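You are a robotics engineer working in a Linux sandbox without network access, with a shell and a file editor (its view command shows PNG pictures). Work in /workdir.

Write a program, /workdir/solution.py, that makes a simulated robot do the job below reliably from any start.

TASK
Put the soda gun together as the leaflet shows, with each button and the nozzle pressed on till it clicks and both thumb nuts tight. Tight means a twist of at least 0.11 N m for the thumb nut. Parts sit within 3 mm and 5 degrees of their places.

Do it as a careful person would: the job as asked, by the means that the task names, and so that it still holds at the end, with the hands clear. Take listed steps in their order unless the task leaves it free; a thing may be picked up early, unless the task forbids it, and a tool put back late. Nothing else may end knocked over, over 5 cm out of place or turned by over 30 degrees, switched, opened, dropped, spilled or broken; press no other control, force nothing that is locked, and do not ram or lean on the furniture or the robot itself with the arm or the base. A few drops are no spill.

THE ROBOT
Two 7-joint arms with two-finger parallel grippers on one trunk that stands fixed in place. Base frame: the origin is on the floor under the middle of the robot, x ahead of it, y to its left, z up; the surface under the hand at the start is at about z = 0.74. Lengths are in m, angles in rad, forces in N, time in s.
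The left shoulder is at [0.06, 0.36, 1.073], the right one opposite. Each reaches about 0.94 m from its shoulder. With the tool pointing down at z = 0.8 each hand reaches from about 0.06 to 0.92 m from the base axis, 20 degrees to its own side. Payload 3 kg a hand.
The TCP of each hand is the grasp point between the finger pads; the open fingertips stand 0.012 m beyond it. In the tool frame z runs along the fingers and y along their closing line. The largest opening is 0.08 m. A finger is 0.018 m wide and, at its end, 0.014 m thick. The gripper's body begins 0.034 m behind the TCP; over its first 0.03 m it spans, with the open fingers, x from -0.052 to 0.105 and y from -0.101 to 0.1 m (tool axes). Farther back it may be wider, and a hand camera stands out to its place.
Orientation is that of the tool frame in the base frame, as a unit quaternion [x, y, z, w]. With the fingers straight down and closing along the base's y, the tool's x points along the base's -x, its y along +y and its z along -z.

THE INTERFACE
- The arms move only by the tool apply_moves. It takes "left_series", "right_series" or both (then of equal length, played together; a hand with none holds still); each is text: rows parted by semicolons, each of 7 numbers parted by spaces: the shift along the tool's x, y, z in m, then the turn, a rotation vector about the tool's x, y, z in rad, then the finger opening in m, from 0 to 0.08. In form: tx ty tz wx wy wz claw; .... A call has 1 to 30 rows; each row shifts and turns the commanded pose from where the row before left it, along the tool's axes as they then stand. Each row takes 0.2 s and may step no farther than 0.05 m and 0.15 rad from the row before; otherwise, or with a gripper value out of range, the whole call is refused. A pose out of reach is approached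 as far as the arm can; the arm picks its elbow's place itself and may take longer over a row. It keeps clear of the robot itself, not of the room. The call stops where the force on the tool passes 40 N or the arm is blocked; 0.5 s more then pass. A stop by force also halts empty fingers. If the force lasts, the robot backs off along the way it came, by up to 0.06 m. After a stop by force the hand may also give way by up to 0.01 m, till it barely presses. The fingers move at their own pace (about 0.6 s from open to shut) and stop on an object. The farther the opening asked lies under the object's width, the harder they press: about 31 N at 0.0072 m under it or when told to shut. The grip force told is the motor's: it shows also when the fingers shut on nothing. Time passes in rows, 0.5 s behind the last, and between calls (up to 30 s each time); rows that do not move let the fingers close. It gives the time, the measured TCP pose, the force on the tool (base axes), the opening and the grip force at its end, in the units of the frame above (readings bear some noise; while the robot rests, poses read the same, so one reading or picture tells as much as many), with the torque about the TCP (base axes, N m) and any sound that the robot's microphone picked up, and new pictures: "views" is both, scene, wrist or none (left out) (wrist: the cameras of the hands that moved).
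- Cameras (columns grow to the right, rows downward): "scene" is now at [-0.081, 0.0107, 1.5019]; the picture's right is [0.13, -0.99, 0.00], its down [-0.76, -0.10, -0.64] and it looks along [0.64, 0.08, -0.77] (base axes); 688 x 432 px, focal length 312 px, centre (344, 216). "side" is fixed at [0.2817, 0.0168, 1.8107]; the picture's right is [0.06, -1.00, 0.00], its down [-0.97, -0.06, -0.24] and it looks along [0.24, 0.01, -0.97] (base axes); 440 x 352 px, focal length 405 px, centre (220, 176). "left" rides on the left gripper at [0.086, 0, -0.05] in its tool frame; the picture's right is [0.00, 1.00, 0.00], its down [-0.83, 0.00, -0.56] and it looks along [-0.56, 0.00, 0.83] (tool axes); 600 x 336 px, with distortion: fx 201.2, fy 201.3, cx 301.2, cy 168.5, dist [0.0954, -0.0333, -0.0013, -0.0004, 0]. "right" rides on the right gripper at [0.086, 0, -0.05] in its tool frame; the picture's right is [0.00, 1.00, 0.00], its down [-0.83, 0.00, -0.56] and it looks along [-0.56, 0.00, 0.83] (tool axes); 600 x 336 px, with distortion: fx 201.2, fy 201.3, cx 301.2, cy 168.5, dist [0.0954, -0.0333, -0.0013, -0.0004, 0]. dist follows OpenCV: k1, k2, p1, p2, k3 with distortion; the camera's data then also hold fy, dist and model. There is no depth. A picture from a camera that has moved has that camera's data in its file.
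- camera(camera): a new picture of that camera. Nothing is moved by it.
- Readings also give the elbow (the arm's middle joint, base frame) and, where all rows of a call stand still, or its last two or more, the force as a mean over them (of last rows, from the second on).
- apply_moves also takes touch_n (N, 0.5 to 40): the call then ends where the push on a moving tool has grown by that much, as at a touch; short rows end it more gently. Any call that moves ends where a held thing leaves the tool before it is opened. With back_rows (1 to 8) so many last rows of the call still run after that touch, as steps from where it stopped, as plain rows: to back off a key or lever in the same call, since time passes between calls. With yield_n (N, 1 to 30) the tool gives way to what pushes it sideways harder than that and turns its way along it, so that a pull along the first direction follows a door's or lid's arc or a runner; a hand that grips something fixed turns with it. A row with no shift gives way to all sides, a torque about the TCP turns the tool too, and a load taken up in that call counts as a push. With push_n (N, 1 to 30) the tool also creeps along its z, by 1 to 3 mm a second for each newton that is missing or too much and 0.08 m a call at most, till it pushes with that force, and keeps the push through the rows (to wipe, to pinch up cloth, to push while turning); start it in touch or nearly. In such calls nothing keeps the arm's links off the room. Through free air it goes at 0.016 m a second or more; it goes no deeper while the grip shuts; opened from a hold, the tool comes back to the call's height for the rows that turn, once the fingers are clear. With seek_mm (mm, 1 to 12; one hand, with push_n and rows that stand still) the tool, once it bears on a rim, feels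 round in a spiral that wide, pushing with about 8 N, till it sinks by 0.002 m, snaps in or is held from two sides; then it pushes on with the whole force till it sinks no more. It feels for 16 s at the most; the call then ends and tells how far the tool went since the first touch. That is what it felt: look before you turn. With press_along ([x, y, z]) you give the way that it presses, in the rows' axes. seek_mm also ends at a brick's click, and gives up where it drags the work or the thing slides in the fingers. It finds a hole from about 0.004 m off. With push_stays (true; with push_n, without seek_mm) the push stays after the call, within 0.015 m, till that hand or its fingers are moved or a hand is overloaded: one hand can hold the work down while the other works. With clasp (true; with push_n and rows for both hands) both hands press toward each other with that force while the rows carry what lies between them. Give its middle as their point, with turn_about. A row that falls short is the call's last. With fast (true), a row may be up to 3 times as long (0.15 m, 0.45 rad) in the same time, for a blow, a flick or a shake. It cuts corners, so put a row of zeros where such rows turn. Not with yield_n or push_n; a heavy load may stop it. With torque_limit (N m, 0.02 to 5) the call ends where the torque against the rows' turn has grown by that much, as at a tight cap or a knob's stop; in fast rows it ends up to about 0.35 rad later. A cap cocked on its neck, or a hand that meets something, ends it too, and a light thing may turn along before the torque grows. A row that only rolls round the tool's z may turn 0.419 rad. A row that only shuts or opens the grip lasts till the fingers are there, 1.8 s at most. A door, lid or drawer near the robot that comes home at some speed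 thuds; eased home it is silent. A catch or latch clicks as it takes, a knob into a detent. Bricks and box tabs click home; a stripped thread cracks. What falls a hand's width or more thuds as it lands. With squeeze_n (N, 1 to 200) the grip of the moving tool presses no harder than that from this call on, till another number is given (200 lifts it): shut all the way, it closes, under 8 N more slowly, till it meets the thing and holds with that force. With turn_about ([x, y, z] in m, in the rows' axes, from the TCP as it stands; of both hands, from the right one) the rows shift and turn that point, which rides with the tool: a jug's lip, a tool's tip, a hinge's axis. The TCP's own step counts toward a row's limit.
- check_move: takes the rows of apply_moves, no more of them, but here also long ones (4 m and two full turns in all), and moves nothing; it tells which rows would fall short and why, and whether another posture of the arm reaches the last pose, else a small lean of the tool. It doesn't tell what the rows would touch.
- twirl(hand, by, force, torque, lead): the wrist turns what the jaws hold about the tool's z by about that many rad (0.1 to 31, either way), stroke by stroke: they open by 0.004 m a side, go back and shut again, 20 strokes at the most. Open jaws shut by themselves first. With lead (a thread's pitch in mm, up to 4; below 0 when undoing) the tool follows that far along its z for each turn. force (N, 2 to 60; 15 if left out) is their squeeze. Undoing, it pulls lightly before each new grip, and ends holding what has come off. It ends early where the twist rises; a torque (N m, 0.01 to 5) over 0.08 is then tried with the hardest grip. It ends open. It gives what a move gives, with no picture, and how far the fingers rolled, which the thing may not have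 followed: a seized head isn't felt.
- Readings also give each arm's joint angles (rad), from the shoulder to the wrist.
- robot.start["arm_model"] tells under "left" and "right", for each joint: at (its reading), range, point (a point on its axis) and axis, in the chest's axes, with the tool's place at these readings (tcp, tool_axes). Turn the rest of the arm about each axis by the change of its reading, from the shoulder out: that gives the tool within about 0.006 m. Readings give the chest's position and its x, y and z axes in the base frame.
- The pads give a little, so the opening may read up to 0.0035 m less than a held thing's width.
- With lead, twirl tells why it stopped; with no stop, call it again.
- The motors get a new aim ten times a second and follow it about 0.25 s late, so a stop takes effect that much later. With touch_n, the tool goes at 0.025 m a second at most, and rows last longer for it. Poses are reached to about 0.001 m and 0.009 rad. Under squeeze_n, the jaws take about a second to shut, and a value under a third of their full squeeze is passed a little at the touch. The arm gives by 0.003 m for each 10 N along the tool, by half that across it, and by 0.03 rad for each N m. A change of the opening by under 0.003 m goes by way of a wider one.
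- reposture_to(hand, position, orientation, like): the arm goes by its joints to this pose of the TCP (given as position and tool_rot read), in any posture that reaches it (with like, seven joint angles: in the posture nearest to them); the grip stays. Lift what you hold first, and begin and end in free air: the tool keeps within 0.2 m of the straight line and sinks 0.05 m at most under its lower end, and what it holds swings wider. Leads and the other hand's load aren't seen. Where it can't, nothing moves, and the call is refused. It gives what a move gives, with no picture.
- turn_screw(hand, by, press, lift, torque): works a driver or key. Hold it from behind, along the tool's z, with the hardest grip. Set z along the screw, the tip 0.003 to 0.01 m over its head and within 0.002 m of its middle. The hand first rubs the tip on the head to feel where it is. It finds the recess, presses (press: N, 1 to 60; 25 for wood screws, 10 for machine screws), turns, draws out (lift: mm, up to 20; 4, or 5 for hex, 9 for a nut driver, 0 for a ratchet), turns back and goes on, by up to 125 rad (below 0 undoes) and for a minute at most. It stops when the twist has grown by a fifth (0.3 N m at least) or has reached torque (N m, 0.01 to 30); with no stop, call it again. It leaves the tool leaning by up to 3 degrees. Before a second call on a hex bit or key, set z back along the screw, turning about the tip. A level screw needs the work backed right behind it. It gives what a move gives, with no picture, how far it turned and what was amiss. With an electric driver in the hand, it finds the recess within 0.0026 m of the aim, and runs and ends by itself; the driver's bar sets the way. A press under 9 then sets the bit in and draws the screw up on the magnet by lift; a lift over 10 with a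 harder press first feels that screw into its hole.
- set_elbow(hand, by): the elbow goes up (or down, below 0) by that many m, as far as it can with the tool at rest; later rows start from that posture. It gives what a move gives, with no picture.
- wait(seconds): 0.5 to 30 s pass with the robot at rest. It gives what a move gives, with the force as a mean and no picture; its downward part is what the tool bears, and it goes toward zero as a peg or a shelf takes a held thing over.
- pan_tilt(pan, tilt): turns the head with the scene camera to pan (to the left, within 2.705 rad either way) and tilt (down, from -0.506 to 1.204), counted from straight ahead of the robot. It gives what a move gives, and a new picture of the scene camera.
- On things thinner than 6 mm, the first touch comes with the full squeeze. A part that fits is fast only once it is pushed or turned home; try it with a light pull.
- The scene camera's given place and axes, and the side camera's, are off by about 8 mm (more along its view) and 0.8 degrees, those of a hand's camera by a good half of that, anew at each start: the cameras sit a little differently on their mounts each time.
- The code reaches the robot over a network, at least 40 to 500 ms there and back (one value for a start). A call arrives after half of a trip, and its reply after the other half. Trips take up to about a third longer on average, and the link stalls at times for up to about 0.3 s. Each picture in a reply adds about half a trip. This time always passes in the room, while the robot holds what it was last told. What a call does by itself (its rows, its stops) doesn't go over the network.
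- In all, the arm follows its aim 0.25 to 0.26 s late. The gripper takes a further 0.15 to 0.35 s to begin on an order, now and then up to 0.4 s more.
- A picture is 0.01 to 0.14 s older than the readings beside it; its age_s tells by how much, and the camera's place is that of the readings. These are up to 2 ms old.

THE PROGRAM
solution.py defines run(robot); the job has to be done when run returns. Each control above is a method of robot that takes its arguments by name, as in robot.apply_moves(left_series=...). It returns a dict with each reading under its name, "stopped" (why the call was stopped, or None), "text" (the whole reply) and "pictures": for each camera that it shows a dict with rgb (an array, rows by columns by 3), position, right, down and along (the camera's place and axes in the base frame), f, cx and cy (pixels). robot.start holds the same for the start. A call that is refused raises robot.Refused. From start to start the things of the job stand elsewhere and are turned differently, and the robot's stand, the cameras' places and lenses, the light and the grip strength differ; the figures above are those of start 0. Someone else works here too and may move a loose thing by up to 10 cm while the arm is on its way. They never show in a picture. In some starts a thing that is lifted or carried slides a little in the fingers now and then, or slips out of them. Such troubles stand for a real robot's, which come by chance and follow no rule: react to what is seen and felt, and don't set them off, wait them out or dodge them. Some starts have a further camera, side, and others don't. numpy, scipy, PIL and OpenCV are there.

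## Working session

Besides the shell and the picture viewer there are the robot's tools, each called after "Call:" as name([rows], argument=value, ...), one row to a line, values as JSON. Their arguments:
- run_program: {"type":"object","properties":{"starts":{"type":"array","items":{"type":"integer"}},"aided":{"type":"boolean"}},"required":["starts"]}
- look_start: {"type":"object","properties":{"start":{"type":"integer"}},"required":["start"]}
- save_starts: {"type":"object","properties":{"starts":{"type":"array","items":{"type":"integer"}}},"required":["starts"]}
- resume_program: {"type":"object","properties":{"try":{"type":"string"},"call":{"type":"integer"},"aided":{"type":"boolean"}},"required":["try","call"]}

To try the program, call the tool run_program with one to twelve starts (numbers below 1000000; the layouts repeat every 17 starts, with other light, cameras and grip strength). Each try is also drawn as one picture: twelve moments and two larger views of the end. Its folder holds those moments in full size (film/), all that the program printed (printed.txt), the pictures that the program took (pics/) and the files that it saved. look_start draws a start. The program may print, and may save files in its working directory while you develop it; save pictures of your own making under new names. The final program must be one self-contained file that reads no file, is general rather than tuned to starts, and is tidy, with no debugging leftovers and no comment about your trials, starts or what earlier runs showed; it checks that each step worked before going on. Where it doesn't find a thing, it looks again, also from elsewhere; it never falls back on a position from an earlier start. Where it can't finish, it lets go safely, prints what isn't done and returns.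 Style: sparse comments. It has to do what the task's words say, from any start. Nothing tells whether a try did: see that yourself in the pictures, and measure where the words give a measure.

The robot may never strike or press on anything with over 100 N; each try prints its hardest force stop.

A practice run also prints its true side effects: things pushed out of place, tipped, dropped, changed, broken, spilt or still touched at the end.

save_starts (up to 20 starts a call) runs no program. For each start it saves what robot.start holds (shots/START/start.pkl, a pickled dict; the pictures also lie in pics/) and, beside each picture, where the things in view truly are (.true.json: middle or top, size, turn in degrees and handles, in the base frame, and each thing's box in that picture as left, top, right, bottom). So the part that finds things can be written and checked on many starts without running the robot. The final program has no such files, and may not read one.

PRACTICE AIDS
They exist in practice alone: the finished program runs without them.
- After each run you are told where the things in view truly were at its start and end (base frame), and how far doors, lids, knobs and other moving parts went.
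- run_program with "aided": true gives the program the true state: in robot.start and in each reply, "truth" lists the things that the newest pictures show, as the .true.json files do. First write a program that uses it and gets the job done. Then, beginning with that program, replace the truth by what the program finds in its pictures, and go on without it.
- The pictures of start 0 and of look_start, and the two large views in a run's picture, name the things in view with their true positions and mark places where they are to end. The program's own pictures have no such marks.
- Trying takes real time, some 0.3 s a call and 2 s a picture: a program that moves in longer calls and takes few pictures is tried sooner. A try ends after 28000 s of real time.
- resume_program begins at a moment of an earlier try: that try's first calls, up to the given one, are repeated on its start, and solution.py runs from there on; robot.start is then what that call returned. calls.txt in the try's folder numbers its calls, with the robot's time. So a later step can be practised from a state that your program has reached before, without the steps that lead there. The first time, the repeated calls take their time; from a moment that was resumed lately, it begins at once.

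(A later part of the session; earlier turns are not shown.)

```bash
cd /workdir && sh dev/build.sh dbg && python3 -m py_compile solution.py && wc -l solution.py dev/p*.py && awk 'length>120 {print FILENAME": "FNR}' dev/p*.py; cat dev/build.sh
```

```text
1380 solution.py
  1380 solution.py
    52 dev/p0_head.py
    96 dev/p1_view.py
   220 dev/p2_shape.py
   163 dev/p3_find.py
   184 dev/p4_arm.py
   154 dev/p5_plan.py
   171 dev/p6_bench.py
   270 dev/p7_job.py
  2690 total
#!/bin/sh
cd /workdir; cat dev/p[0-9]_*.py > solution.py
[ -n "$1" ] && cat dev/dbg.py >> solution.py
[ -n "$2" ] && cat dev/$2 >> solution.py
python3 -m py_compile solution.py && wc -l solution.py
```

```bash
cd /workdir && cat dev/p7_job.py
```

```text
# ---------------------------------------------------------------- the job

OVER_BUTTONS = TABLE + 0.0885 + FINGERTIP
THREAD = 33  # rad that a nut turns at the least
DRAG = (0.01, 0.03, 0.06)


def is_home(plan):
    return gap(plan.take.p, plan.put.p) < 0.003


class Job(Bench):
    def __init__(self, robot):
        super().__init__(robot)
        self.held = None

    def plan_for(self, name, shifted, daring):
        """A plan that seats the part, rights it, or shifts it to a handier place; and whether it seats it."""
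        kind, part, heights = kind_of(name), self.loose[name], self.heights(name)

        def plan(holds, target, target_heights, limit=daring):
            return choose_plan(self.arms, holds, GRIPS[kind][1], part, points_near(heights, part.p),
                               target, points_near(target_heights, target.p * [1, 1, 0]), limit)

        if part.propped:
            best = None
        elif part.shape.tilt:
            best = plan(holds_to_right(part.shape), self.free_spot(name, STANCES[kind][0]), heights)
        else:
            beside_gun = np.where(self.heights_of_gun() > 0, 0, heights)
            best = plan(holds_to_seat(kind), seat_of(self.gun, name), beside_gun)
        limit = daring if best is None else 0.0 if shifted else best.cost - (0.6 if part.shape.tilt else 0.3)
        shift = plan(holds_to_shift(kind, part.shape), self.free_spot(name, part.shape), heights, limit)
        return shift or best, not shift and not part.shape.tilt

    def fetch(self, name, daring):
        """Takes the part in such a way that it can go straight to its seat, by plans that cost no more than daring."""
        doubted = shifted = False
        self.vacant = []
        for _ in range(12):
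            if name not in self.loose:
                self.search(name)
            before = self.loose[name]
            plan, seating = self.plan_for(name, shifted, daring)
            arm = plan.arm if plan else self.arms[int(before.p[1] > 0)]
            arm.claw = GRIPS[kind_of(name)][1]
            if not self.sight(name, arm, plan.take.yaw if plan else 0.0):
                continue
            part = self.loose[name]
            turn = 0.0 if is_round(part.shape) else wrap(part.yaw - before.yaw)
            turn = wrap(2 * turn) / 2 if name == "plate" else turn
            if (part.shape is not before.shape or part.propped != before.propped
                    or gap(part.p, before.p) > 0.004 or abs(turn) > 0.15):
                continue
            if not plan:
                self.drag(name)
                continue
            plan = plan._replace(take=hand_on(part, plan.hold, plan.take.yaw + turn))
            if not self.approach(name, plan) and not doubted:
                doubted = True
                self.disturbed.add(name)
                continue
            self.grasp(name, plan)
            if seating:
                return plan
            self.set_down(plan.put, plan.target)
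            shifted = True
        raise Trouble("it can't be fetched")

    def drag(self, name):
        """Draws a part that no hand can grip toward the open, with the shut fingers pressed on it."""
        part, heights = self.loose[name], self.heights(name)
        room, around = distance_to(heights > 0.015), points_near(heights, part.p)
        way = max(map(heading, ALL_ROUND), key=lambda way: height_at(room, part.p + np.outer(DRAG, way)).sum())
        target = Thing(part.shape, part.p + way * DRAG[-1], part.yaw)
        plan = choose_plan(self.arms, holds_to_drag(part.shape), SHUT, part, around, target, around)
        if not plan:
            raise Trouble("no hand can get at it")
        arm = plan.arm
        arm.claw = SHUT
        self.travel(arm, plan.take.shifted(UP * 0.08))
        arm.go(plan.take.shifted(UP * 0.03), 0.001, touch_n=8)
        arm.feel_to(plan.take.shifted(-UP * 0.005), 3)
        arm.push(arm.rows_to(arm.pose.shifted(way * DRAG[-1]), 0.004), -UP, 4)
        self.loose[name] = target
        self.disturbed.add(name)

    def approach(self, name, plan):
        """Brings the open hand just over the part; tells whether the part is still there."""
        self.travel(plan.arm, plan.take.shifted(UP * 0.08))
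        plan.arm.go(plan.take.shifted(UP * 0.03), 0.001, touch_n=8)
        return still_there(plan.arm.look(), self.loose[name], name, self.things(name))

    def grasp(self, name, plan):
        part, (width, opening) = self.loose[name], GRIPS[kind_of(name)]
        plan.arm.go(plan.take, 0.001, touch_n=8)
        # Fingers that lean sideways would wedge the part against the table if they squeezed hard.
        plan.arm.set_claw(SHUT, squeeze_n=7 if plan.hold.roll else 200)
        self.held = name, plan
        askew = part.shape.tilt or part.propped or plan.hold.roll
        if not (0.008 < plan.arm.width < opening - 0.004 if askew else abs(plan.arm.width - width) < 0.0015):
            self.let_go(opening)
            raise Trouble("the fingers did not close on it as they should")
        del self.loose[name]
        # Drawn back along the fingers, a fallen part comes out from under an edge.
        if name in self.disturbed and not is_home(plan) and plan.arm.tug(-plan.take.axes[:, 2], 0.02):
            self.let_go(opening)
            raise Trouble("it is caught")

    def bring_over(self, pose):
        """Carries the held part, no higher than it must go to clear the gun."""
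        name, plan = self.held
        length = abs(plan.hold.ahead) + np.vstack(plan.target.shape.solids)[:, 0].max()
        hang = plan.hold.height + length * min(abs(plan.hold.pitch) + abs(plan.hold.turn), 1)
        self.travel(plan.arm, pose, self.heights_of_gun().max() + hang + (0.035 if name in self.disturbed else 0.015))
        if plan.arm.width < 0.008:
            raise Trouble("it has slipped out")

    def bring_to_gun(self, pose):
        """Comes in from the robot's side rather than along the parts that are already on."""
        self.bring_over(pose.shifted([-0.05, 0, 0]))
        self.bring_over(pose)

    def let_go(self, opening):
        arm = self.held[1].arm
        arm.set_claw(opening)
        self.held = None
        arm.move(arm.pose.shifted(UP * 0.04))

    def set_down(self, pose, spot):
        name, plan = self.held
        if name == "plate" and plan.hold.turn:
            self.turn_over(pose)
        else:
            self.bring_over(pose.shifted(UP * 0.035))
            plan.arm.feel_to(pose.shifted(-UP * 0.015), 4)
        plan.arm.ease(-UP)
        self.loose[name] = spot
        self.disturbed.add(name)
        self.let_go(GRIPS[kind_of(name)][1])

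    def turn_over(self, pose):
        """Stands the plate on its end and goes over it, so that it swivels in the fingers onto its other face."""
        plan = self.held[1]
        arm, across = plan.arm, -heading(pose.yaw) * np.sign(plan.hold.turn) * 0.1
        self.bring_over(pose.shifted(UP * 0.125))
        arm.feel_to(pose.shifted(UP * 0.05), 3)
        arm.set_claw(SHUT, squeeze_n=7)
        arm.push(arm.rows_to(arm.pose.shifted(across), 0.004), -UP, 4)
        arm.feel_to(pose.shifted(across + UP * 0.003), 4)

    def unload(self):
        """Puts down what a failed step has left in the hand."""
        if self.held:
            name, plan = self.held
            plan.arm.set_claw(SHUT)
            if plan.arm.width > 0.008 and plan.arm.tug(UP, 0.005):
                self.let_go(GRIPS[kind_of(name)][1])
            elif plan.arm.width > 0.008:
                spot = self.free_spot(name, plan.target.shape)
                poses = [hand_on(spot, plan.hold, yaw, plan.hold.turn) for yaw in ALL_ROUND]
                around = points_near(self.heights(name), spot.p)
                self.set_down(best_pose(plan.arm, poses, around, GRIPS[kind_of(name)][1])[1] or poses[0], spot)
            self.held = None

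    def click_on(self, plan, way, depth, forces):
        """From that far before the seat, presses the held part on till it clicks."""
        before = plan.put.shifted(-way * depth)
        plan.arm.go(before.shifted(-way * 0.007), 0.001, touch_n=8)
        plan.arm.go(before, 0.0007, touch_n=8)
        if not any(plan.arm.press(way, force, 4) for force in forces):
            plan.arm.move(before.shifted(-way * 0.007))
            raise Trouble("it did not click")

    def mount_button(self, plan):
        self.bring_to_gun(plan.put.shifted(UP * 0.03))
        self.click_on(plan, -UP, 0.0115, (20, 26, 26))
        self.let_go(0.022)

    def mount_plate(self, plan):
        arm, seat = plan.arm, plan.target
        self.bring_over(plan.put.shifted(UP * 0.05))
        view = arm.look()
        plate = Thing(PLATE, seat.p + arm.at - plan.put.p, seat.yaw + wrap(arm.pose.yaw - plan.put.yaw))
        if fit([view], plate, "plate", (6, 4, 3, 2, 1.5), lifted=True) < 0.5:
            raise Trouble("it has slipped in the fingers")
        put = Pose(seat.world(plate.local(arm.at)), arm.pose.yaw + seat.yaw - plate.yaw, plan.hold.pitch)
        arm.go(put.shifted(UP * 0.022), 0.0006, touch_n=6)
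        arm.feel_to(put.shifted(-UP * 0.002), 5)
        if arm.at[2] > put.p[2] + 0.0015:
            arm.press(-UP, 10, 3)
        arm.ease(-UP)
        if arm.at[2] > put.p[2] + 0.002:
            raise Trouble("it does not go down over the buttons")
        self.let_go(0.072)

    def mount_nut(self, plan):
        arm = plan.arm
        if not is_home(plan):
            self.bring_to_gun(plan.put.shifted(UP * 0.03))
            arm.go(plan.put.shifted(UP * 0.011), 0.0006, touch_n=6)
        for _ in range(3):
            arm.press(-UP, 8, 3)
            if arm.tug(UP, 0.004):
                break
        else:
            raise Trouble("it does not go onto the stud")
        if not self.turn_down(arm):
            for _ in range(4):
                if arm.link.call("twirl", hand=arm.side, by=-31, force=15, lead=-0.8)["stopped"]:
                    break
            raise Trouble("it does not turn down tight")
        # A slow turn with the hardest grip takes the twist safely past the mark.
        arm.set_claw(SHUT, squeeze_n=200)
        arm.play([[0, 0, 0, 0, 0, 0.012]] * 25, torque_limit=0.4)
        self.let_go(GRIPS["nut"][1])

    def turn_down(self, arm):
        """Twirls the nut down its thread; tells whether it then stands the twist twice."""
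        rolled, stood = 0.0, False
        for _ in range(9):
            reply = arm.link.call("twirl", hand=arm.side, by=13, force=15, torque=0.125, lead=0.8)
            # The hand sinks with the nut, and its fingertips would catch on the buttons.
            arm.claw = GRIPS["nut"][1]
            arm.go(arm.pose.shifted(UP * (OVER_BUTTONS - arm.at[2])), 0.001)
            rolled += reply["fingers rolled"]
            stands = "torque asked for" in str(reply["stopped"])
            if stood and stands and reply["fingers rolled"] < 0.5 and rolled > THREAD:
                return True
            stood = stands
        return False

    def mount_nozzle(self, plan):
        way = -heading(self.gun.yaw)
        self.bring_over(plan.put.shifted(UP * 0.06 - way * 0.025))
        self.click_on(plan, way, 0.018, (26, 30, 30))
        self.let_go(GRIPS["nozzle"][1])

    def assemble(self):
        self.learn()
        for name in ORDER:
            for daring in (1.0, 0.9, 1.0, 0.8, 0.9, 1.0):
                try:
                    self.unload()
                    getattr(self, "mount_" + kind_of(name))(self.fetch(name, daring))
                    self.fitted[name] = seat_of(self.gun, name)
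                    break
                except Trouble as trouble:
                    print(f"{name}: {trouble}")
                    self.disturbed.add(name)
            else:
                raise Trouble(f"the {name} can't be fitted")

    def retire(self):
        self.unload()
        for arm in self.arms:
            self.park(arm)


def run(robot):
    job = Job(robot)
    for step in (job.assemble, job.retire, job.retire):
        try:
            step()
        except Trouble as trouble:
            print(f"Stopped: {trouble}")
    left = [name for name in ORDER if name not in job.fitted]
    print("Not done: " + ", ".join(left) if left else "The soda gun is assembled.")
```

```bash
cd /workdir && cat dev/p0_head.py dev/p1_view.py dev/p2_shape.py
```

```text
"""Assemble the soda gun: six buttons, the plate, two thumb nuts and the nozzle."""
from collections import namedtuple
from itertools import product

import cv2
import numpy as np
from scipy import ndimage
from scipy.optimize import least_squares
from scipy.spatial import ConvexHull
from scipy.spatial.transform import Rotation

MM = 0.001
UP = np.array([0.0, 0.0, 1.0])
TABLE = 0.74

# The hand, in its tool frame.
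CAMERA_AT = np.array([0.086, 0.0, -0.05])
CAMERA_AXES = np.array([[0.0, -0.8269, -0.5623], [1.0, 0.0, 0.0], [0.0, -0.5623, 0.8269]])
FINGERTIP, PAD_MIDDLE = 0.012, 0.005
OPEN, SHUT = 0.08, 0.0


class Trouble(Exception):
    """A step did not work."""


def spin(yaw):
    return np.array([[np.cos(yaw), -np.sin(yaw), 0], [np.sin(yaw), np.cos(yaw), 0], [0, 0, 1]])


class Pose(namedtuple("Pose", "p yaw pitch roll", defaults=(0.0, 0.0))):
    """A hand with its fingers down. At yaw 0 the camera is on the robot's side; a positive pitch lowers it."""

    @property
    def axes(self):
        (sp, sr), (cp, cr) = np.sin(self[2:]), np.cos(self[2:])
        return spin(self.yaw) @ [[-cp, sp * sr, sp * cr], [0, cr, -sr], [-sp, -cp * sr, -cp * cr]]

    def shifted(self, by):
        return self._replace(p=self.p + by)


def wrap(angle, about=0.0):
    return about + (angle - about + np.pi) % (2 * np.pi) - np.pi


def heading(yaw):
    return np.array([np.cos(yaw), np.sin(yaw), 0.0])


def gap(a, b):
    return float(np.hypot(a[0] - b[0], a[1] - b[1]))


# ---------------------------------------------------------------- pictures

WOOD = np.array([1.0, 0.76, 0.5])
ANY = (-999, -998, 998, 999)

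# Hue, saturation, brightness against the wood, and chroma.
# A span fades in over its first two figures and out over its last two.
COLOURS = {
    "red": ((-12, -2, 11, 17), (0.15, 0.3, 1, 2), ANY),
    "green": ((65, 95, 140, 165), (0.08, 0.2, 1, 2), ANY),
    "blue": ((195, 215, 235, 250), (0.1, 0.25, 1, 2), ANY),
    "yellow": ((38, 43, 52, 62), (0.25, 0.45, 1, 2), ANY),
    "white": (ANY, (-2, -1, 0.18, 0.36), (0.4, 0.7, 8, 9)),
    "orange": ((13, 19, 25, 29), (0.3, 0.55, 1, 2), ANY),
    "nut": ((31, 36, 56, 66), (0.4, 0.68, 1, 2), ANY),
    "plate": (ANY, (-2, -1, 0.15, 0.33), (0.25, 0.45, 8, 9)),
    "nozzle": (ANY, ANY, (-2, -1, 0.7, 1.1), (-2, -1, 0.1, 0.3)),
    "grey": (ANY, (-2, -1, 0.1, 0.45), ANY),
    "wood": ((21, 27, 35, 41), (0.15, 0.27, 0.66, 0.8), (0.1, 0.2, 8, 9)),
}


class View:
    """A hand camera's picture. Its mount holds the camera's errors: shift, turn and the swell of outlines."""

    def __init__(self, picture, opening, mount):
        self.rgb = np.asarray(picture["rgb"], np.float32)
        self.given_at = np.array(picture["position"], float)
        axes = np.array([picture["right"], picture["down"], picture["along"]], float).T
        self.given_axes = Rotation.from_matrix(axes).as_matrix()
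        self.focal = np.array([picture["f"], picture.get("fy", picture["f"])], float)
        self.centre = np.array([picture["cx"], picture["cy"]], float) - 0.5
        self.dist = np.array(picture.get("dist", np.zeros(5)), float)
        self.tool_axes = Rotation.from_matrix(self.given_axes @ CAMERA_AXES.T).as_matrix()
        self.tool_at = self.given_at - self.tool_axes @ CAMERA_AT
        self.mount = mount
        self.follow_mount()

        self.clear = np.ones(self.rgb.shape[:2], np.float32)
        for solid in finger_solids(opening):
            corners = self.project(solid @ self.tool_axes.T + self.tool_at)
            cv2.fillConvexPoly(self.clear, cv2.convexHull(corners.astype(np.int32)), 0)

        # Colours are measured against the table's wood, which takes out the light and the camera's cast.
        smooth = self.smoothed()
        hsv = cv2.cvtColor(smooth, cv2.COLOR_RGB2HSV)
        warm = smooth[(abs(hsv[..., 0] - 30) < 18) & (hsv[..., 1] > 0.3) & (hsv[..., 2] > 30)]
        self.wood = np.median(warm / warm[:, 1:2], 0) * np.median(warm[:, 1]) if len(warm) else WOOD * 99
        self.last_layer = {}

    def smoothed(self):
        return cv2.GaussianBlur(self.rgb, (0, 0), 0.6) + 3

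    def layer(self, name):
        """How well each pixel matches the named colour, from 0 to 1."""
        if name not in self.last_layer:
            balanced = np.float32(self.smoothed() * WOOD / self.wood)
            hue, saturation, light = cv2.split(cv2.cvtColor(balanced, cv2.COLOR_RGB2HSV))
            channels = (hue + 30) % 360 - 30, saturation, light, saturation * light
            matches = [np.interp(c, span, (0, 1, 1, 0)) for c, span in zip(channels, COLOURS[name])]
            self.last_layer = {name: np.prod(matches, 0).astype(np.float32)}
        return self.last_layer[name]

    def follow_mount(self):
        self.at = self.given_at + self.given_axes @ self.mount[:3]
        self.axes = self.given_axes @ Rotation.from_rotvec(self.mount[3:6]).as_matrix()

    def flat(self, points):
        local = (points - self.at) @ self.axes
        return local[..., :2] / np.maximum(local[..., 2:], 1e-3)

    def project(self, points):
        flat = self.flat(points)
        x, y = flat[..., 0], flat[..., 1]
        k1, k2, p1, p2, k3 = self.dist
        r2 = np.minimum(x * x + y * y, 3.0)
        gain = 1 + r2 * (k1 + r2 * (k2 + r2 * k3))
        bent = np.stack([x * gain + 2 * p1 * x * y + p2 * (r2 + 2 * x * x),
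                         y * gain + 2 * p2 * x * y + p1 * (r2 + 2 * y * y)], -1)
        return bent * self.focal + self.centre


def sample(image, pixels, method=cv2.INTER_LINEAR):
    """The image at a two-dimensional array of pixels; zero outside."""
    return cv2.remap(image, pixels.astype(np.float32), None, method)


def finger_solids(opening):
    def section(depth, inner, outer, z, side):
        return [(x, side * (opening / 2 + y), z) for x in (depth, -depth) for y in (inner, outer)]

    for side in (1, -1):
        yield np.array(section(0.012, -0.004, 0.016, 0.014, side) + section(0.012, -0.004, 0.018, -0.012, side))
        yield np.array(section(0.012, -0.002, 0.018, -0.008, side) + section(0.02, 0.012, 0.05, -0.05, side))


# ---------------------------------------------------------------- shapes (sizes in mm)

def ring(radius, z, u=0.0, v=0.0):
    angles = np.linspace(0, 2 * np.pi, 40, endpoint=False)
    return np.c_[u + radius * np.cos(angles), v + radius * np.sin(angles), np.full(40, z)] * MM


def post(*profile):
    return np.vstack([ring(radius, z) for radius, z in profile])


def rod(height, *profile):
    return post(*profile)[:, [2, 0, 1]] + UP * height * MM


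def block(us, vs, zs):
    return np.array([(u, v, z) for u in us for v in vs for z in zs]) * MM


def pad(u, v, *profile):
    return np.vstack([ring(radius, z, i * u, j * v) for i in (1, -1) for j in (1, -1) for radius, z in profile])


# A shape is convex solids whose outline is seen, solids that only hide it, and the rims of holes.
# One that has fallen over also has its tilt, and the height of the place to grip.
Shape = namedtuple("Shape", "solids hiding holes tilt grip", defaults=([], [], 0.0, 0.0))


def tipped(shape, grip, degrees):
    """The shape with its top tilted toward u, resting on the table with the place to grip over its origin."""
    turn = Rotation.from_euler("y", degrees, degrees=True)
    solids = [turn.apply(solid - UP * grip * MM) for solid in shape.solids]
    lift = -np.vstack(solids)[:, 2].min()
    return Shape([solid + UP * lift for solid in solids], tilt=np.radians(abs(degrees)), grip=lift)


# In the gun's frame u runs to the spigot and v to the left of that; seats are in the leaflet's order.
SEATS = {"red": (26, -13), "green": (0, -13), "blue": (-26, -13),
         "yellow": (26, 13), "white": (0, 13), "orange": (-26, 13)}
STUDS = [(55, 0), (-55, 0)]
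GUN_TOP, ON_REST = 0.066, 0.0096

GUN = Shape([pad(56, 18, (9, 28), (11.1, 29), (12, 31), (12, 63), (11.1, 65), (9, 66)),
             rod(47, (11, 68), (11, 81), (10, 82)),
             rod(47, (17.9, -68), (16.8, -160), (14.5, -176)),
             rod(47, (20.1, -119.5), (20.1, -134)),
             block((49.6, -169.3), (35.6, -35.6), (0, 6)),
             block((18.9, 41.9), (58, -58), (0, 6)),
             block((-138.2, -161.4), (58, -58), (0, 6))],
            [rod(47, (14, -170), (14, -210)), block((-140, -120), (26, -26), (0, 35)),
             block((-55, 40), (26, -26), (0, 30)),
             *(np.r_[ring(2.6, 67, *stud), ring(2.6, 82, *stud)] for stud in STUDS),
             *(np.r_[ring(3, 67, *seat), ring(3, 74, *seat)] for seat in SEATS.values())])
BUTTON = Shape([post((7.75, 1), (7.75, 16), (6.8, 17)), post((9.5, 0), (9.5, 1.5))])
NUT = Shape([post((10.3, 10), (11, 10.7), (11, 19.3), (10.3, 20)), post((5.7, 0), (5.7, 10))])
PLATE = Shape([block((66, -66), (29, -29), (6.5, 9))],
              [block((66, -66), (side * 29, side * 25), (0, 6.5)) for side in (1, -1)],
              [ring(8.4, 9, *seat) for seat in SEATS.values()] + [ring(3.1, 9, *stud) for stud in STUDS])
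# Upside down, the plate looks the same but for its face being lower.
FLIPPED_PLATE = Shape(*([points - UP * 5.2 * MM for points in group] for group in PLATE[:3]), np.pi)
NOZZLE = Shape([rod(15.5, (16.3, -27), (16.3, 3.5), (10.4, 27))])
NOZZLE_REST = Shape([block((-34, 16), (25, -25), (-10, 4))])

# The ways in which a part can lie, the right way first.
STANCES = {"button": [BUTTON, tipped(BUTTON, 12, 96), tipped(BUTTON, 12, 180)],
           "nut": [NUT, tipped(NUT, 15, 62), tipped(NUT, 15, 90), tipped(NUT, 15, 180)],
           "plate": [PLATE],
           "nozzle": [NOZZLE, tipped(NOZZLE, 15.5, 90), tipped(NOZZLE, 15.5, -90)]}


def kind_of(name):
    return "button" if name in SEATS else name.split()[-1]


def is_round(shape):
    """Whether the shape is the same from all sides."""
    spread = (np.vstack(shape.solids)[:, :2] ** 2).mean(0)
    return abs(spread[0] / spread[1] - 1) < 1e-6


class Thing:
    """A shape standing at a place; it leans if it is propped on something."""

    def __init__(self, shape, p, yaw=0.0):
        self.shape, self.p, self.yaw, self.lean = shape, np.array(p, float), yaw, np.eye(3)

    @property
    def axes(self):
        return spin(self.yaw) @ self.lean

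    @property
    def propped(self):
        return self.lean[2, 2] < 1

    def world(self, points):
        return points @ self.axes.T + self.p

    def local(self, points):
        return (points - self.p) @ self.axes

    def point(self, u, v, z):
        return self.world(np.array([u, v, z]) * MM)


def outline(view, thing, others=()):
    """Points of the thing's visible outline (in its own frame), their pixels and outward normals."""
    def hull(owner, solid):
        flat = view.flat(owner.world(solid)) * view.focal
        order = cv2.convexHull(flat.astype(np.float32), returnPoints=False)[:, 0]
        return solid[order], flat[order]

    shape = thing.shape
    rims = [hull(thing, solid) for solid in shape.solids + shape.holes]
    covers = [(hull(owner, solid)[1], owner.p[2] + solid[:, 2].max() - thing.p[2]) for owner in (thing, *others)
              for solid in owner.shape.solids + owner.shape.hiding]
    found = []
    for index, (corners, flat) in enumerate(rims):
        is_hole = index >= len(shape.solids)
        lengths = np.linalg.norm(np.roll(flat, -1, 0) - flat, axis=1) + 1e-9
        ends = np.cumsum(lengths)
        along = np.linspace(0, ends[-1], min(int(ends[-1] / 2) + 1, 200), endpoint=False)
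        side = np.searchsorted(ends, along, "right")
        runs = np.roll(corners, -1, 0)[side] - corners[side]
        points = corners[side] + runs * (1 + (along - ends[side]) / lengths[side])[:, None]
        spots = view.flat(thing.world(points)) * view.focal
        free = np.ones(len(points), bool)
        for other, (cover, top) in enumerate(covers):
            own = other < len(shape.solids) + len(shape.hiding)
            if not (own and (is_hole or other == index)):
                sides = np.roll(cover, -1, 0) - cover
                out = np.c_[sides[:, 1], -sides[:, 0]] / (np.linalg.norm(sides, axis=1)[:, None] + 1e-9)
                outside = (spots @ out.T - (cover * out).sum(1)).max(1)
                free &= outside > 1 if own else (outside > 3) | (points[:, 2] > top - 0.003)
        pixels = view.project(thing.world(points))
        ahead = view.project(thing.world(points + runs * 1e-3)) - pixels
        normals = np.c_[ahead[:, 1], -ahead[:, 0]] / (np.linalg.norm(ahead, axis=1)[:, None] + 1e-12)
        free &= sample(view.clear, (pixels[:, None] + normals[:, None] * [[-3], [3]])).min(1) > 0.99
        found.append((points[free], pixels[free], normals[free] * (-1 if is_hole else 1)))
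    return [np.vstack(column) for column in zip(*found)]


def edges(image, pixels, normals, reach):
    """How far along each normal the nearest strong edge lies, and how strong it is."""
    steps = np.arange(-reach - 1, reach + 1.01, 0.25)
    line = pixels[:, None] + steps[:, None] * normals[:, None]
    aside = normals[:, None, ::-1] * [1, -1]
    profile = np.atleast_3d(sum(sample(image, line + k * aside, cv2.INTER_CUBIC) for k in (-1, 0, 1)) / 3)
    slope, steps = np.linalg.norm(profile[:, 6:] - profile[:, :-6], axis=2), steps[3:-3]
    rows = np.arange(len(pixels))
    peak = np.argmax((slope * np.exp(-0.5 * (steps / reach) ** 2))[:, 1:-1], 1) + 1
    for _ in range(3):
        peak = np.clip(peak + np.sign(slope[rows, peak + 1] - slope[rows, peak - 1]).astype(int)
                       * (np.maximum(slope[rows, peak + 1], slope[rows, peak - 1]) > slope[rows, peak]),
                       1, len(steps) - 2)
    before, top, after = (slope[rows, peak + k] for k in (-1, 0, 1))
    between = np.clip(0.5 * (before - after) / np.minimum(before - 2 * top + after, -1e-6), -1, 1)
    return steps[peak] + 0.25 * between, top


def fit(views, thing, layer, reaches, others=(), mounts=(), lifted=False, propped=False):
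    """Moves the thing (and the given camera mounts) till its outline lies on the pictures' edges,
    first those of the named layer, then the fine ones. Returns the share of the outline that does."""
    def apply(chosen):
        values[free] = chosen
        thing.p, thing.yaw = values[:3].copy(), values[3]
        thing.lean = Rotation.from_rotvec([*values[4:6], 0]).as_matrix()
        for index, mount in enumerate(mounts):
            mount[:] = values[6 + 7 * index:13 + 7 * index]
        for view in views:
            view.follow_mount()

    def misses(chosen, seen, softness):
        apply(chosen)
        off = np.concatenate([(((view.project(thing.world(points)) - goals) * normals).sum(1) + view.mount[6]) * weights
                              for view, points, goals, normals, weights in seen])
        return np.r_[np.sign(off) * np.sqrt(np.log1p((off / softness) ** 2)), (chosen - expected) / spread]

    values = np.r_[thing.p, thing.yaw, Rotation.from_matrix(thing.lean).as_rotvec()[:2], np.ravel(mounts)]
    spread = np.r_[0.02, 0.02, 0.02 * (lifted or propped), 0.2, [0.2 * propped] * 2,
                   ([0.001] * 3 + [0.002] * 3 + [0.1]) * len(mounts)]
    free = spread > 0
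    expected, spread = (values * (np.arange(len(values)) < 4))[free], spread[free]
    share = 0.0
    for reach in reaches:
        seen, hits = [], []
        for view in views:
            points, pixels, normals = outline(view, thing, others)
            if len(points) > 5:
                off, strength = edges(view.layer(layer) * 100 if reach > 2.5 else view.rgb, pixels, normals, reach)
                seen.append((view, points, pixels + normals * off[:, None], normals, np.clip(strength / 25, 0, 1)))
                hits.append((abs(off - view.mount[6]) < 1) & (strength > 6))
        if not seen:
            return 0.0
        share = np.concatenate(hits).mean()
        apply(least_squares(misses, values[free], x_scale=spread, args=(seen, max(0.4, reach / 5)), max_nfev=8).x)
    return share


def contrast(views, thing, layer, others=()):
    """How much stronger the layer is just inside the thing's outline than just outside."""
    results = []
    for view in views:
        _, pixels, normals = outline(view, thing, others)
        if len(pixels) > max(8, 0.4 * len(outline(view, thing)[0])):
            across = sample(view.layer(layer), pixels[:, None] + normals[:, None] * [[-3], [-1.5], [1.5], [3]])
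            results.append(across[:, :2].mean() - across[:, 2:].mean())
    return sum(results) / max(len(results), min(len(views), 3))


def agreement(views, thing, others=()):
    """How closely the pictures' edges follow the thing's outline, from 0 to 1."""
    marks = [[0.0]]
    for view in views:
        _, pixels, normals = outline(view, thing, others)
        if len(pixels) > 5:
            off, strength = edges(view.rgb, pixels, normals, 1.5)
            marks.append(np.exp(-2 * (off - view.mount[6]) ** 2) * strength / (strength + 10))
    return np.concatenate(marks).mean()
```

```bash
cd /workdir && cat dev/p3_find.py dev/p6_bench.py
```

```text
# ---------------------------------------------------------------- finding things

CELL = 0.002


def grid_over(xs, ys):
    return np.dstack(np.meshgrid(np.arange(*xs, CELL), np.arange(*ys, CELL), 0.0, indexing="ij"))


GRID = grid_over((0.26, 1.06), (-0.54, 0.7))
# The height at which a part is looked for, and the yaws to try.
SEARCHES = {"button": (0.01, [0]), "nut": (0.015, [0]),
            "plate": (0.009, np.radians(np.arange(0, 180, 5))), "nozzle": (0.024, np.radians(np.arange(0, 360, 10)))}


def from_above(views, layer, height, grid=GRID):
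    """Each view's layer on a level plane over the table, masked where it is not seen."""
    maps = np.ma.masked_all((len(views), *grid.shape[:2]), np.float32)
    for index, view in enumerate(views):
        pixels = view.project(grid + UP * (TABLE + height))
        maps[index] = np.ma.masked_where(sample(view.clear, pixels) < 0.99, sample(view.layer(layer), pixels))
    return maps


def heights_of(things, grid=GRID):
    """How high the things stand over the table, cell by cell."""
    heights = np.zeros(grid.shape[:2], np.float32)
    for solid in [thing.world(solid) for thing in things for solid in thing.shape.solids + thing.shape.hiding]:
        footprint = np.zeros(heights.shape, np.uint8)
        corners = (solid - grid[0, 0])[:, 1::-1] / CELL * 16
        cv2.fillConvexPoly(footprint, cv2.convexHull(corners.astype(np.int32)), 1, shift=4)
        faces = ConvexHull(solid).equations
        roof, cells = faces[faces[:, 2] > 0.2], footprint > 0
        tops = (-(grid[cells][:, :2] @ roof[:, :2].T + roof[:, 3]) / roof[:, 2]).min(1)
        heights[cells] = np.maximum(heights[cells], tops - TABLE)
    return heights


def height_at(heights, points, grid=GRID):
    cells = np.clip(np.rint((points - grid[0, 0])[..., :2] / CELL), 0, np.array(heights.shape) - 1).astype(int)
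    return heights[cells[..., 0], cells[..., 1]]


def distance_to(cells):
    return cv2.distanceTransform(np.uint8(~cells), cv2.DIST_L2, 3) * CELL


def stencil(shape, yaw):
    """Weights that set the shape's footprint against a band around it."""
    half = int(np.linalg.norm(np.vstack(shape.solids)[:, :2], axis=1).max() / CELL) + 7
    inside = np.zeros((2 * half + 1,) * 2, np.uint8)
    for index, solid in enumerate(shape.solids + shape.holes):
        corners = ((solid @ spin(yaw).T)[:, 1::-1] / CELL + half) * 16
        cv2.fillConvexPoly(inside, cv2.convexHull(corners.astype(np.int32)), int(index < len(shape.solids)), shift=4)
    band = (inside == 0) & (distance_to(inside > 0) <= 0.009)
    return (inside / inside.sum() - band / band.sum()).astype(np.float32)


def peaks(image, shape, yaws, grid=GRID):
    """The places where the shape's footprint stands out in a map, the best first: (score, place, yaw)."""
    best, turns = np.zeros((2, *image.shape), np.float32)
    for yaw in yaws:
        scores = cv2.filter2D(image.astype(np.float32), -1, stencil(shape, yaw))
        turns[scores > best] = yaw
        best = np.maximum(best, scores)
    cells = np.argwhere((best == ndimage.maximum_filter(best, 11)) & (best > 0.15))
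    cells = sorted(map(tuple, cells), key=lambda cell: -best[cell])
    return [(best[cell], grid[cell] + UP * TABLE, float(turns[cell])) for cell in cells]


def find_gun(views, mounts):
    """The gun, which also measures how the cameras sit on their mounts; None if nothing has its outline."""
    maps = from_above(views, "grey", 0.047)
    image = maps.min(0).filled(0) * (maps.count(0) > 2)
    for _, place, yaw in peaks(image, Shape(GUN.solids[:4]), np.radians(np.arange(0, 360, 5)))[:8]:
        gun = Thing(GUN, place, yaw)
        fit(views, gun, "grey", (10, 8, 6, 4, 3, 2.5))
        if fit(views, gun, "grey", (5, 4, 3, 2, 2, 1.5), mounts=mounts) > 0.77:
            return gun
        for view in views:
            view.mount[:] = 0
            view.follow_mount()
    return None


def stance_fits(views, name, place, yaw, others, fallen):
    """The part fitted at about that place: the right way up and, if it may have fallen, in each other stance."""
    on_gun = place[2] > TABLE + GUN_TOP / 2
    for shape in STANCES[kind_of(name)][:None if fallen else 1]:
        turns = [0] if is_round(shape) or shape is PLATE else range(0, 360, 30 if shape.tilt else 180)
        heights = (TABLE, TABLE + ON_REST) if shape is NOZZLE and not on_gun else [place[2]]
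        reaches = (4, 2.5, 2, 1.5) if shape.tilt else (6, 4, 3, 2, 1.5)
        for turn, height in product(turns, heights):
            thing = Thing(shape, (*place[:2], height), yaw + np.radians(turn))
            thing.p -= spin(thing.yaw) @ (np.vstack(shape.solids).mean(0) * [1, 1, 0])
            fit(views, thing, name.split()[-1], reaches, others, lifted=on_gun)
            yield thing


def fallen_plate_fits(views, place, yaw, others):
    """The plate fitted freely: propped on something, or flat on the table on either face."""
    for lean in (0.0, 0.4, -0.4):
        plate = Thing(PLATE, place + UP * 0.025 * abs(lean), yaw)
        plate.lean = Rotation.from_rotvec([lean, 0, 0]).as_matrix()
        fit(views, plate, "plate", (12, 9, 6, 4, 3, 2, 1.5), others, propped=True)
        if plate.lean[2, 2] > np.cos(0.05) and plate.p[2] < TABLE + 0.003:
            plate = Thing(FLIPPED_PLATE if plate.p[2] < TABLE - 0.0026 else PLATE, (*plate.p[:2], TABLE), plate.yaw)
            fit(views, plate, "plate", (2, 1.5), others)
        yield plate


def best_stance(views, name, place, yaw, others, fallen):
    best, rating = None, -1.0
    for thing in (fallen_plate_fits(views, place, yaw, others) if fallen and name == "plate"
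                  else stance_fits(views, name, place, yaw, others, fallen)):
        mark = agreement(views, thing, others) + 0.08 * (thing.shape.tilt == 0)
        near = gap(thing.p, place) < 0.014 + 0.016 * thing.propped and abs(thing.p[2] - place[2]) < 0.03
        if mark > rating and near:
            best, rating = thing, mark
    return best, rating


def find_part(views, name, others, barred, grid=GRID, fallen=False, level=0.0):
    """The best match for a part at that level, by its colour and its outline; None if there is no fair one."""
    colour = name.split()[-1]
    height, yaws = SEARCHES[kind_of(name)]
    maps = from_above(views, colour, level + height, grid)
    image = maps.sum(0).filled(0) / np.maximum(maps.count(0), min(len(views), 3))
    floor = heights_of(others, grid)
    image[floor > level + (0.01 if fallen and (level or colour not in ("white", "plate", "nozzle")) else 0)] = 0
    best, rating = None, 0.06
    places = [peak for peak in peaks(image, STANCES[kind_of(name)][0], yaws, grid) if not height_at(barred, peak[1])]
    for score, place, yaw in places[:4]:
        if 0.6 * score > rating:
            place[2] += np.clip(height_at(floor, place, grid), level, level + 0.01)
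            thing, mark = best_stance(views, name, place, yaw, others, fallen)
            match = score * mark * contrast(views, thing, colour, others) if thing else 0
            if match > rating:
                best, rating = thing, match
    return best


def still_there(view, part, name, others):
    """False if the view should show the part at its place and doesn't."""
    return (len(outline(view, part, others)[0]) < 25 or agreement([view], part, others) > 0.28
            or contrast([view], part, name.split()[-1], others) > 0.05)


def map_leaflets(views, gun):
    """Heights of the leaflets, which lean back from their front edge."""
    paper = from_above(views, "plate", 0.0).mean(0).filled(0) > 0.6
    paper = ndimage.binary_opening(paper & (heights_of([gun]) == 0) & (GRID[..., 0] > 0.6), np.ones((3, 75)))
    return np.minimum(1.4 * CELL * np.cumsum(np.maximum.accumulate(paper, 0), 0), 0.27)


def map_strangers(views, known):
    """Heights of whatever is not bare table, apart from the known cells. Its front edge counts as a low rim."""
    solid = from_above(views, "wood", 0.03).max(0).filled(1) < 0.6
    solid = ndimage.binary_opening(solid & (distance_to(known) > 0.035), np.ones((3, 3)))
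    solid = distance_to(solid) < 0.008
    return np.where(GRID[..., 0] > 0.4, 0.07 * solid, 0.02 * (solid.mean(1, keepdims=True) > 0.2))


# ---------------------------------------------------------------- the table

TRAVEL_HEIGHT = 0.14
SURVEY = [(0.52, 0.25, -0.5), (0.52, 0.02, -0.5), (0.68, 0.04, -0.3), (0.68, 0.25, -0.4)]


def aloft(pose, height=TRAVEL_HEIGHT):
    return pose.shifted(UP * max(TABLE + height - pose.p[2], 0))


def level_on_gun(name):
    """The height at which a part lies if it has fallen onto the gun; the plate lies on the buttons."""
    return GUN_TOP + 0.015 * (name == "plate")


def grid_around(p, span):
    return grid_over((p[0] - span, p[0] + span), (p[1] - span, p[1] + span))


class Bench:
    """What is known to stand on the table, and getting about over it."""

    def __init__(self, robot):
        link = Link(robot)
        self.arms = [Arm(link, "right"), Arm(link, "left")]
        self.gun, self.loose, self.fitted = None, {}, {}
        self.disturbed, self.vacant = set(), []
        self.clutter = np.zeros(GRID.shape[:2], np.float32)

    def things(self, but=None):
        return [self.gun, *self.fitted.values(), *(part for name, part in self.loose.items() if name != but)]

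    def heights(self, but=None):
        return np.maximum(self.clutter, heights_of(self.things(but)))

    def heights_of_gun(self):
        return heights_of([self.gun, *self.fitted.values()])

    def travel(self, arm, goal, height=TRAVEL_HEIGHT):
        """Takes the other arm out of the way, and this one up, across and down to the goal."""
        for other in self.arms:
            if other is not arm:
                self.park(other)
        self.cross(arm, goal, height)

    def park(self, arm):
        if arm.miss(arm.rest) > 0.03:
            self.cross(arm, arm.within_reach(aloft(arm.pose).shifted(UP * 0.03), 0.1))
            arm.straighten(arm.rest)
            arm.go(arm.rest)

    def cross(self, arm, goal, height=TRAVEL_HEIGHT):
        if arm.read("joint angles")[3] < 0.2:
            # An elbow that has gone past straight comes back only by the joints.
            arm.move(aloft(arm.pose))
            arm.straighten(arm.within_reach(arm.pose, 0.06))
        start, end = aloft(arm.pose, height), aloft(goal, height)
        arm.go(start)
        blocked = distance_to(self.clutter > TRAVEL_HEIGHT) < 0.125
        if any(height_at(blocked, pose.p) for pose in arm.way(start, end, 0.02)):
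            edge = GRID[blocked][:, 0].min()
            start, end = (pose.shifted([min(edge - pose.p[0], 0), 0, 0]) for pose in (start, end))
            arm.go(start)
        if abs(arm.twist(end) - arm.twist(start)) > 1.6:
            # A long turn is left to the last joint, or the elbow would swing out with it.
            start = arm.within_reach(Pose(start.p, start.yaw))
            arm.go(start)
            arm.straighten(Pose(start.p, arm.bearing(start.p) + arm.sign * arm.twist(end)))
        arm.go(end)
        if abs(arm.read("joint angles")[2]) > 0.4:
            arm.straighten()
        arm.go(aloft(goal, height))
        arm.go(goal)

    def look_from(self, arm, poses):
        views = []
        for pose in poses:
            self.travel(arm, arm.within_reach(pose))
            views.append(arm.look())
        return views

    def survey(self, shift=(0, 0)):
        return [view for arm in self.arms for view in self.look_from(arm, [
            Pose(np.array([x + shift[0], (y + shift[1]) * arm.sign, 1.03]), 0, pitch) for x, y, pitch in SURVEY])]

    def circle_gun(self):
        over = self.gun.point(-20, 0, 150)
        return [view for arm in self.arms for view in self.look_from(arm, [
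            Pose(over, arm.bearing(over) + arm.sign * turn, pitch)
            for turn, pitch in ((1.4, 0), (0, 0.25), (-1.2, -0.25), (-2.4, 0))])]

    def learn(self):
        """Finds the gun, the parts and what else is in the way."""
        mounts = [arm.mount for arm in self.arms]
        for shift in ((0, 0), (-0.06, 0.1), (0.04, -0.06)):
            views = self.survey(shift)
            self.gun = find_gun(views, mounts)
            if self.gun:
                break
        else:
            raise Trouble("the gun is not in sight")
        self.clutter = map_leaflets(views, self.gun)
        views += self.circle_gun()
        if fit(views, self.gun, "grey", (6, 4, 3, 2, 2, 1.5, 1.5), mounts=mounts) < 0.6:
            raise Trouble("the gun can't be measured")
        self.clutter = map_leaflets(views, self.gun)
        for name in ("nozzle", "plate", *SEATS, *NUTS):
            self.locate(name, views)
        nuts = [name for name in NUTS if name in self.loose]
        self.loose.update(zip(nuts, sorted(map(self.loose.get, nuts), key=lambda nut: -self.gun.local(nut.p)[0])))
        self.clutter = np.maximum(self.clutter, map_strangers(views, self.heights() > 0))

    def locate(self, name, views, grid=GRID, level=0.0):
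        """Notes where the views show the part; tells whether they do."""
        barred = self.clutter > 0.015
        for place in self.vacant:
            barred |= np.linalg.norm(GRID[..., :2] - place[:2], axis=2) < 0.02
        part = find_part(views, name, self.things(name), barred, grid, name in self.disturbed, level)
        if part is None:
            return False
        self.loose[name] = part
        if name == "nozzle" and part.p[2] > TABLE + 0.005:
            self.clutter = np.maximum(self.clutter, heights_of([Thing(NOZZLE_REST, part.p, part.yaw)]))
        return True

    def search(self, name):
        """Looks the table over again, then the top of the gun, then the table from other places."""
        self.disturbed.add(name)
        views = self.survey()
        if not self.locate(name, views):
            close = self.circle_gun()
            if not (self.locate(name, close, grid_around(self.gun.p, 0.1), level_on_gun(name))
                    or self.locate(name, close, grid_around(self.gun.p, 0.25))
                    or self.locate(name, self.survey((-0.06, 0.1)))):
                raise Trouble("it is not in sight")

    def viewpoints(self, arm, p, yaw):
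        """Two poses that show the place from different sides, without glare and out of the hand's shadow."""
        heights, points, choices = self.heights(), points_near(self.clutter, p, 0.3), []
        for way in arm.bearing(p) + arm.sign * np.arange(-2.6, 1.5, 0.4):
            for side in (0.1, -0.1):
                wanted = aloft(Pose(p + spin(way) @ (0.065, side, 0.12), way, -0.25))
                pose = arm.within_reach(wanted)
                eye = pose.p + pose.axes @ CAMERA_AT
                rays = np.linspace(p + ring(10, 12)[::5], eye, 60)
                hidden = (height_at(heights, rays) > rays[..., 2] - TABLE).any(0).mean()
                cost = (5 * hidden + 30 * gap(pose.p, wanted.p) + 5 * arm.strain(pose)
                        + 10 * (clearance(points, pose, OPEN) < 0.02) + 0.3 * abs(wrap(way - yaw)))
                choices.append((cost, eye, pose))
        _, eye, last = min(choices, key=lambda choice: choice[0])
        return min(choices, key=lambda choice: choice[0] + 25 * max(0.14 - gap(choice[1], eye), 0))[2], last

    def sight(self, name, arm, yaw):
        """Looks at the part from close by; tells whether it is still about there."""
        place = self.loose.pop(name).p
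        level = level_on_gun(name) if place[2] > TABLE + GUN_TOP / 2 else 0.0
        views = self.look_from(arm, self.viewpoints(arm, place, yaw))
        spans = (0.1 if name in ("plate", "nozzle") else 0.03, 0.2)
        if any(self.locate(name, views, grid_around(place, span), level) for span in spans):
            return True
        self.vacant.append(place)
        return False

    def free_spot(self, name, shape):
        """The shape as it would stand at a roomy place that both arms reach."""
        room = distance_to(self.heights(name) > 0)
        spots = grid_over((0.44, 0.6), (-0.25, 0.25)).reshape(-1, 3) + UP * TABLE
        worth = height_at(room, spots).clip(0, 0.12) - 0.05 * abs(spots[:, 1])
        return Thing(shape, spots[(worth + 0.02 * spots[:, 0]).argmax()], self.gun.yaw)
```

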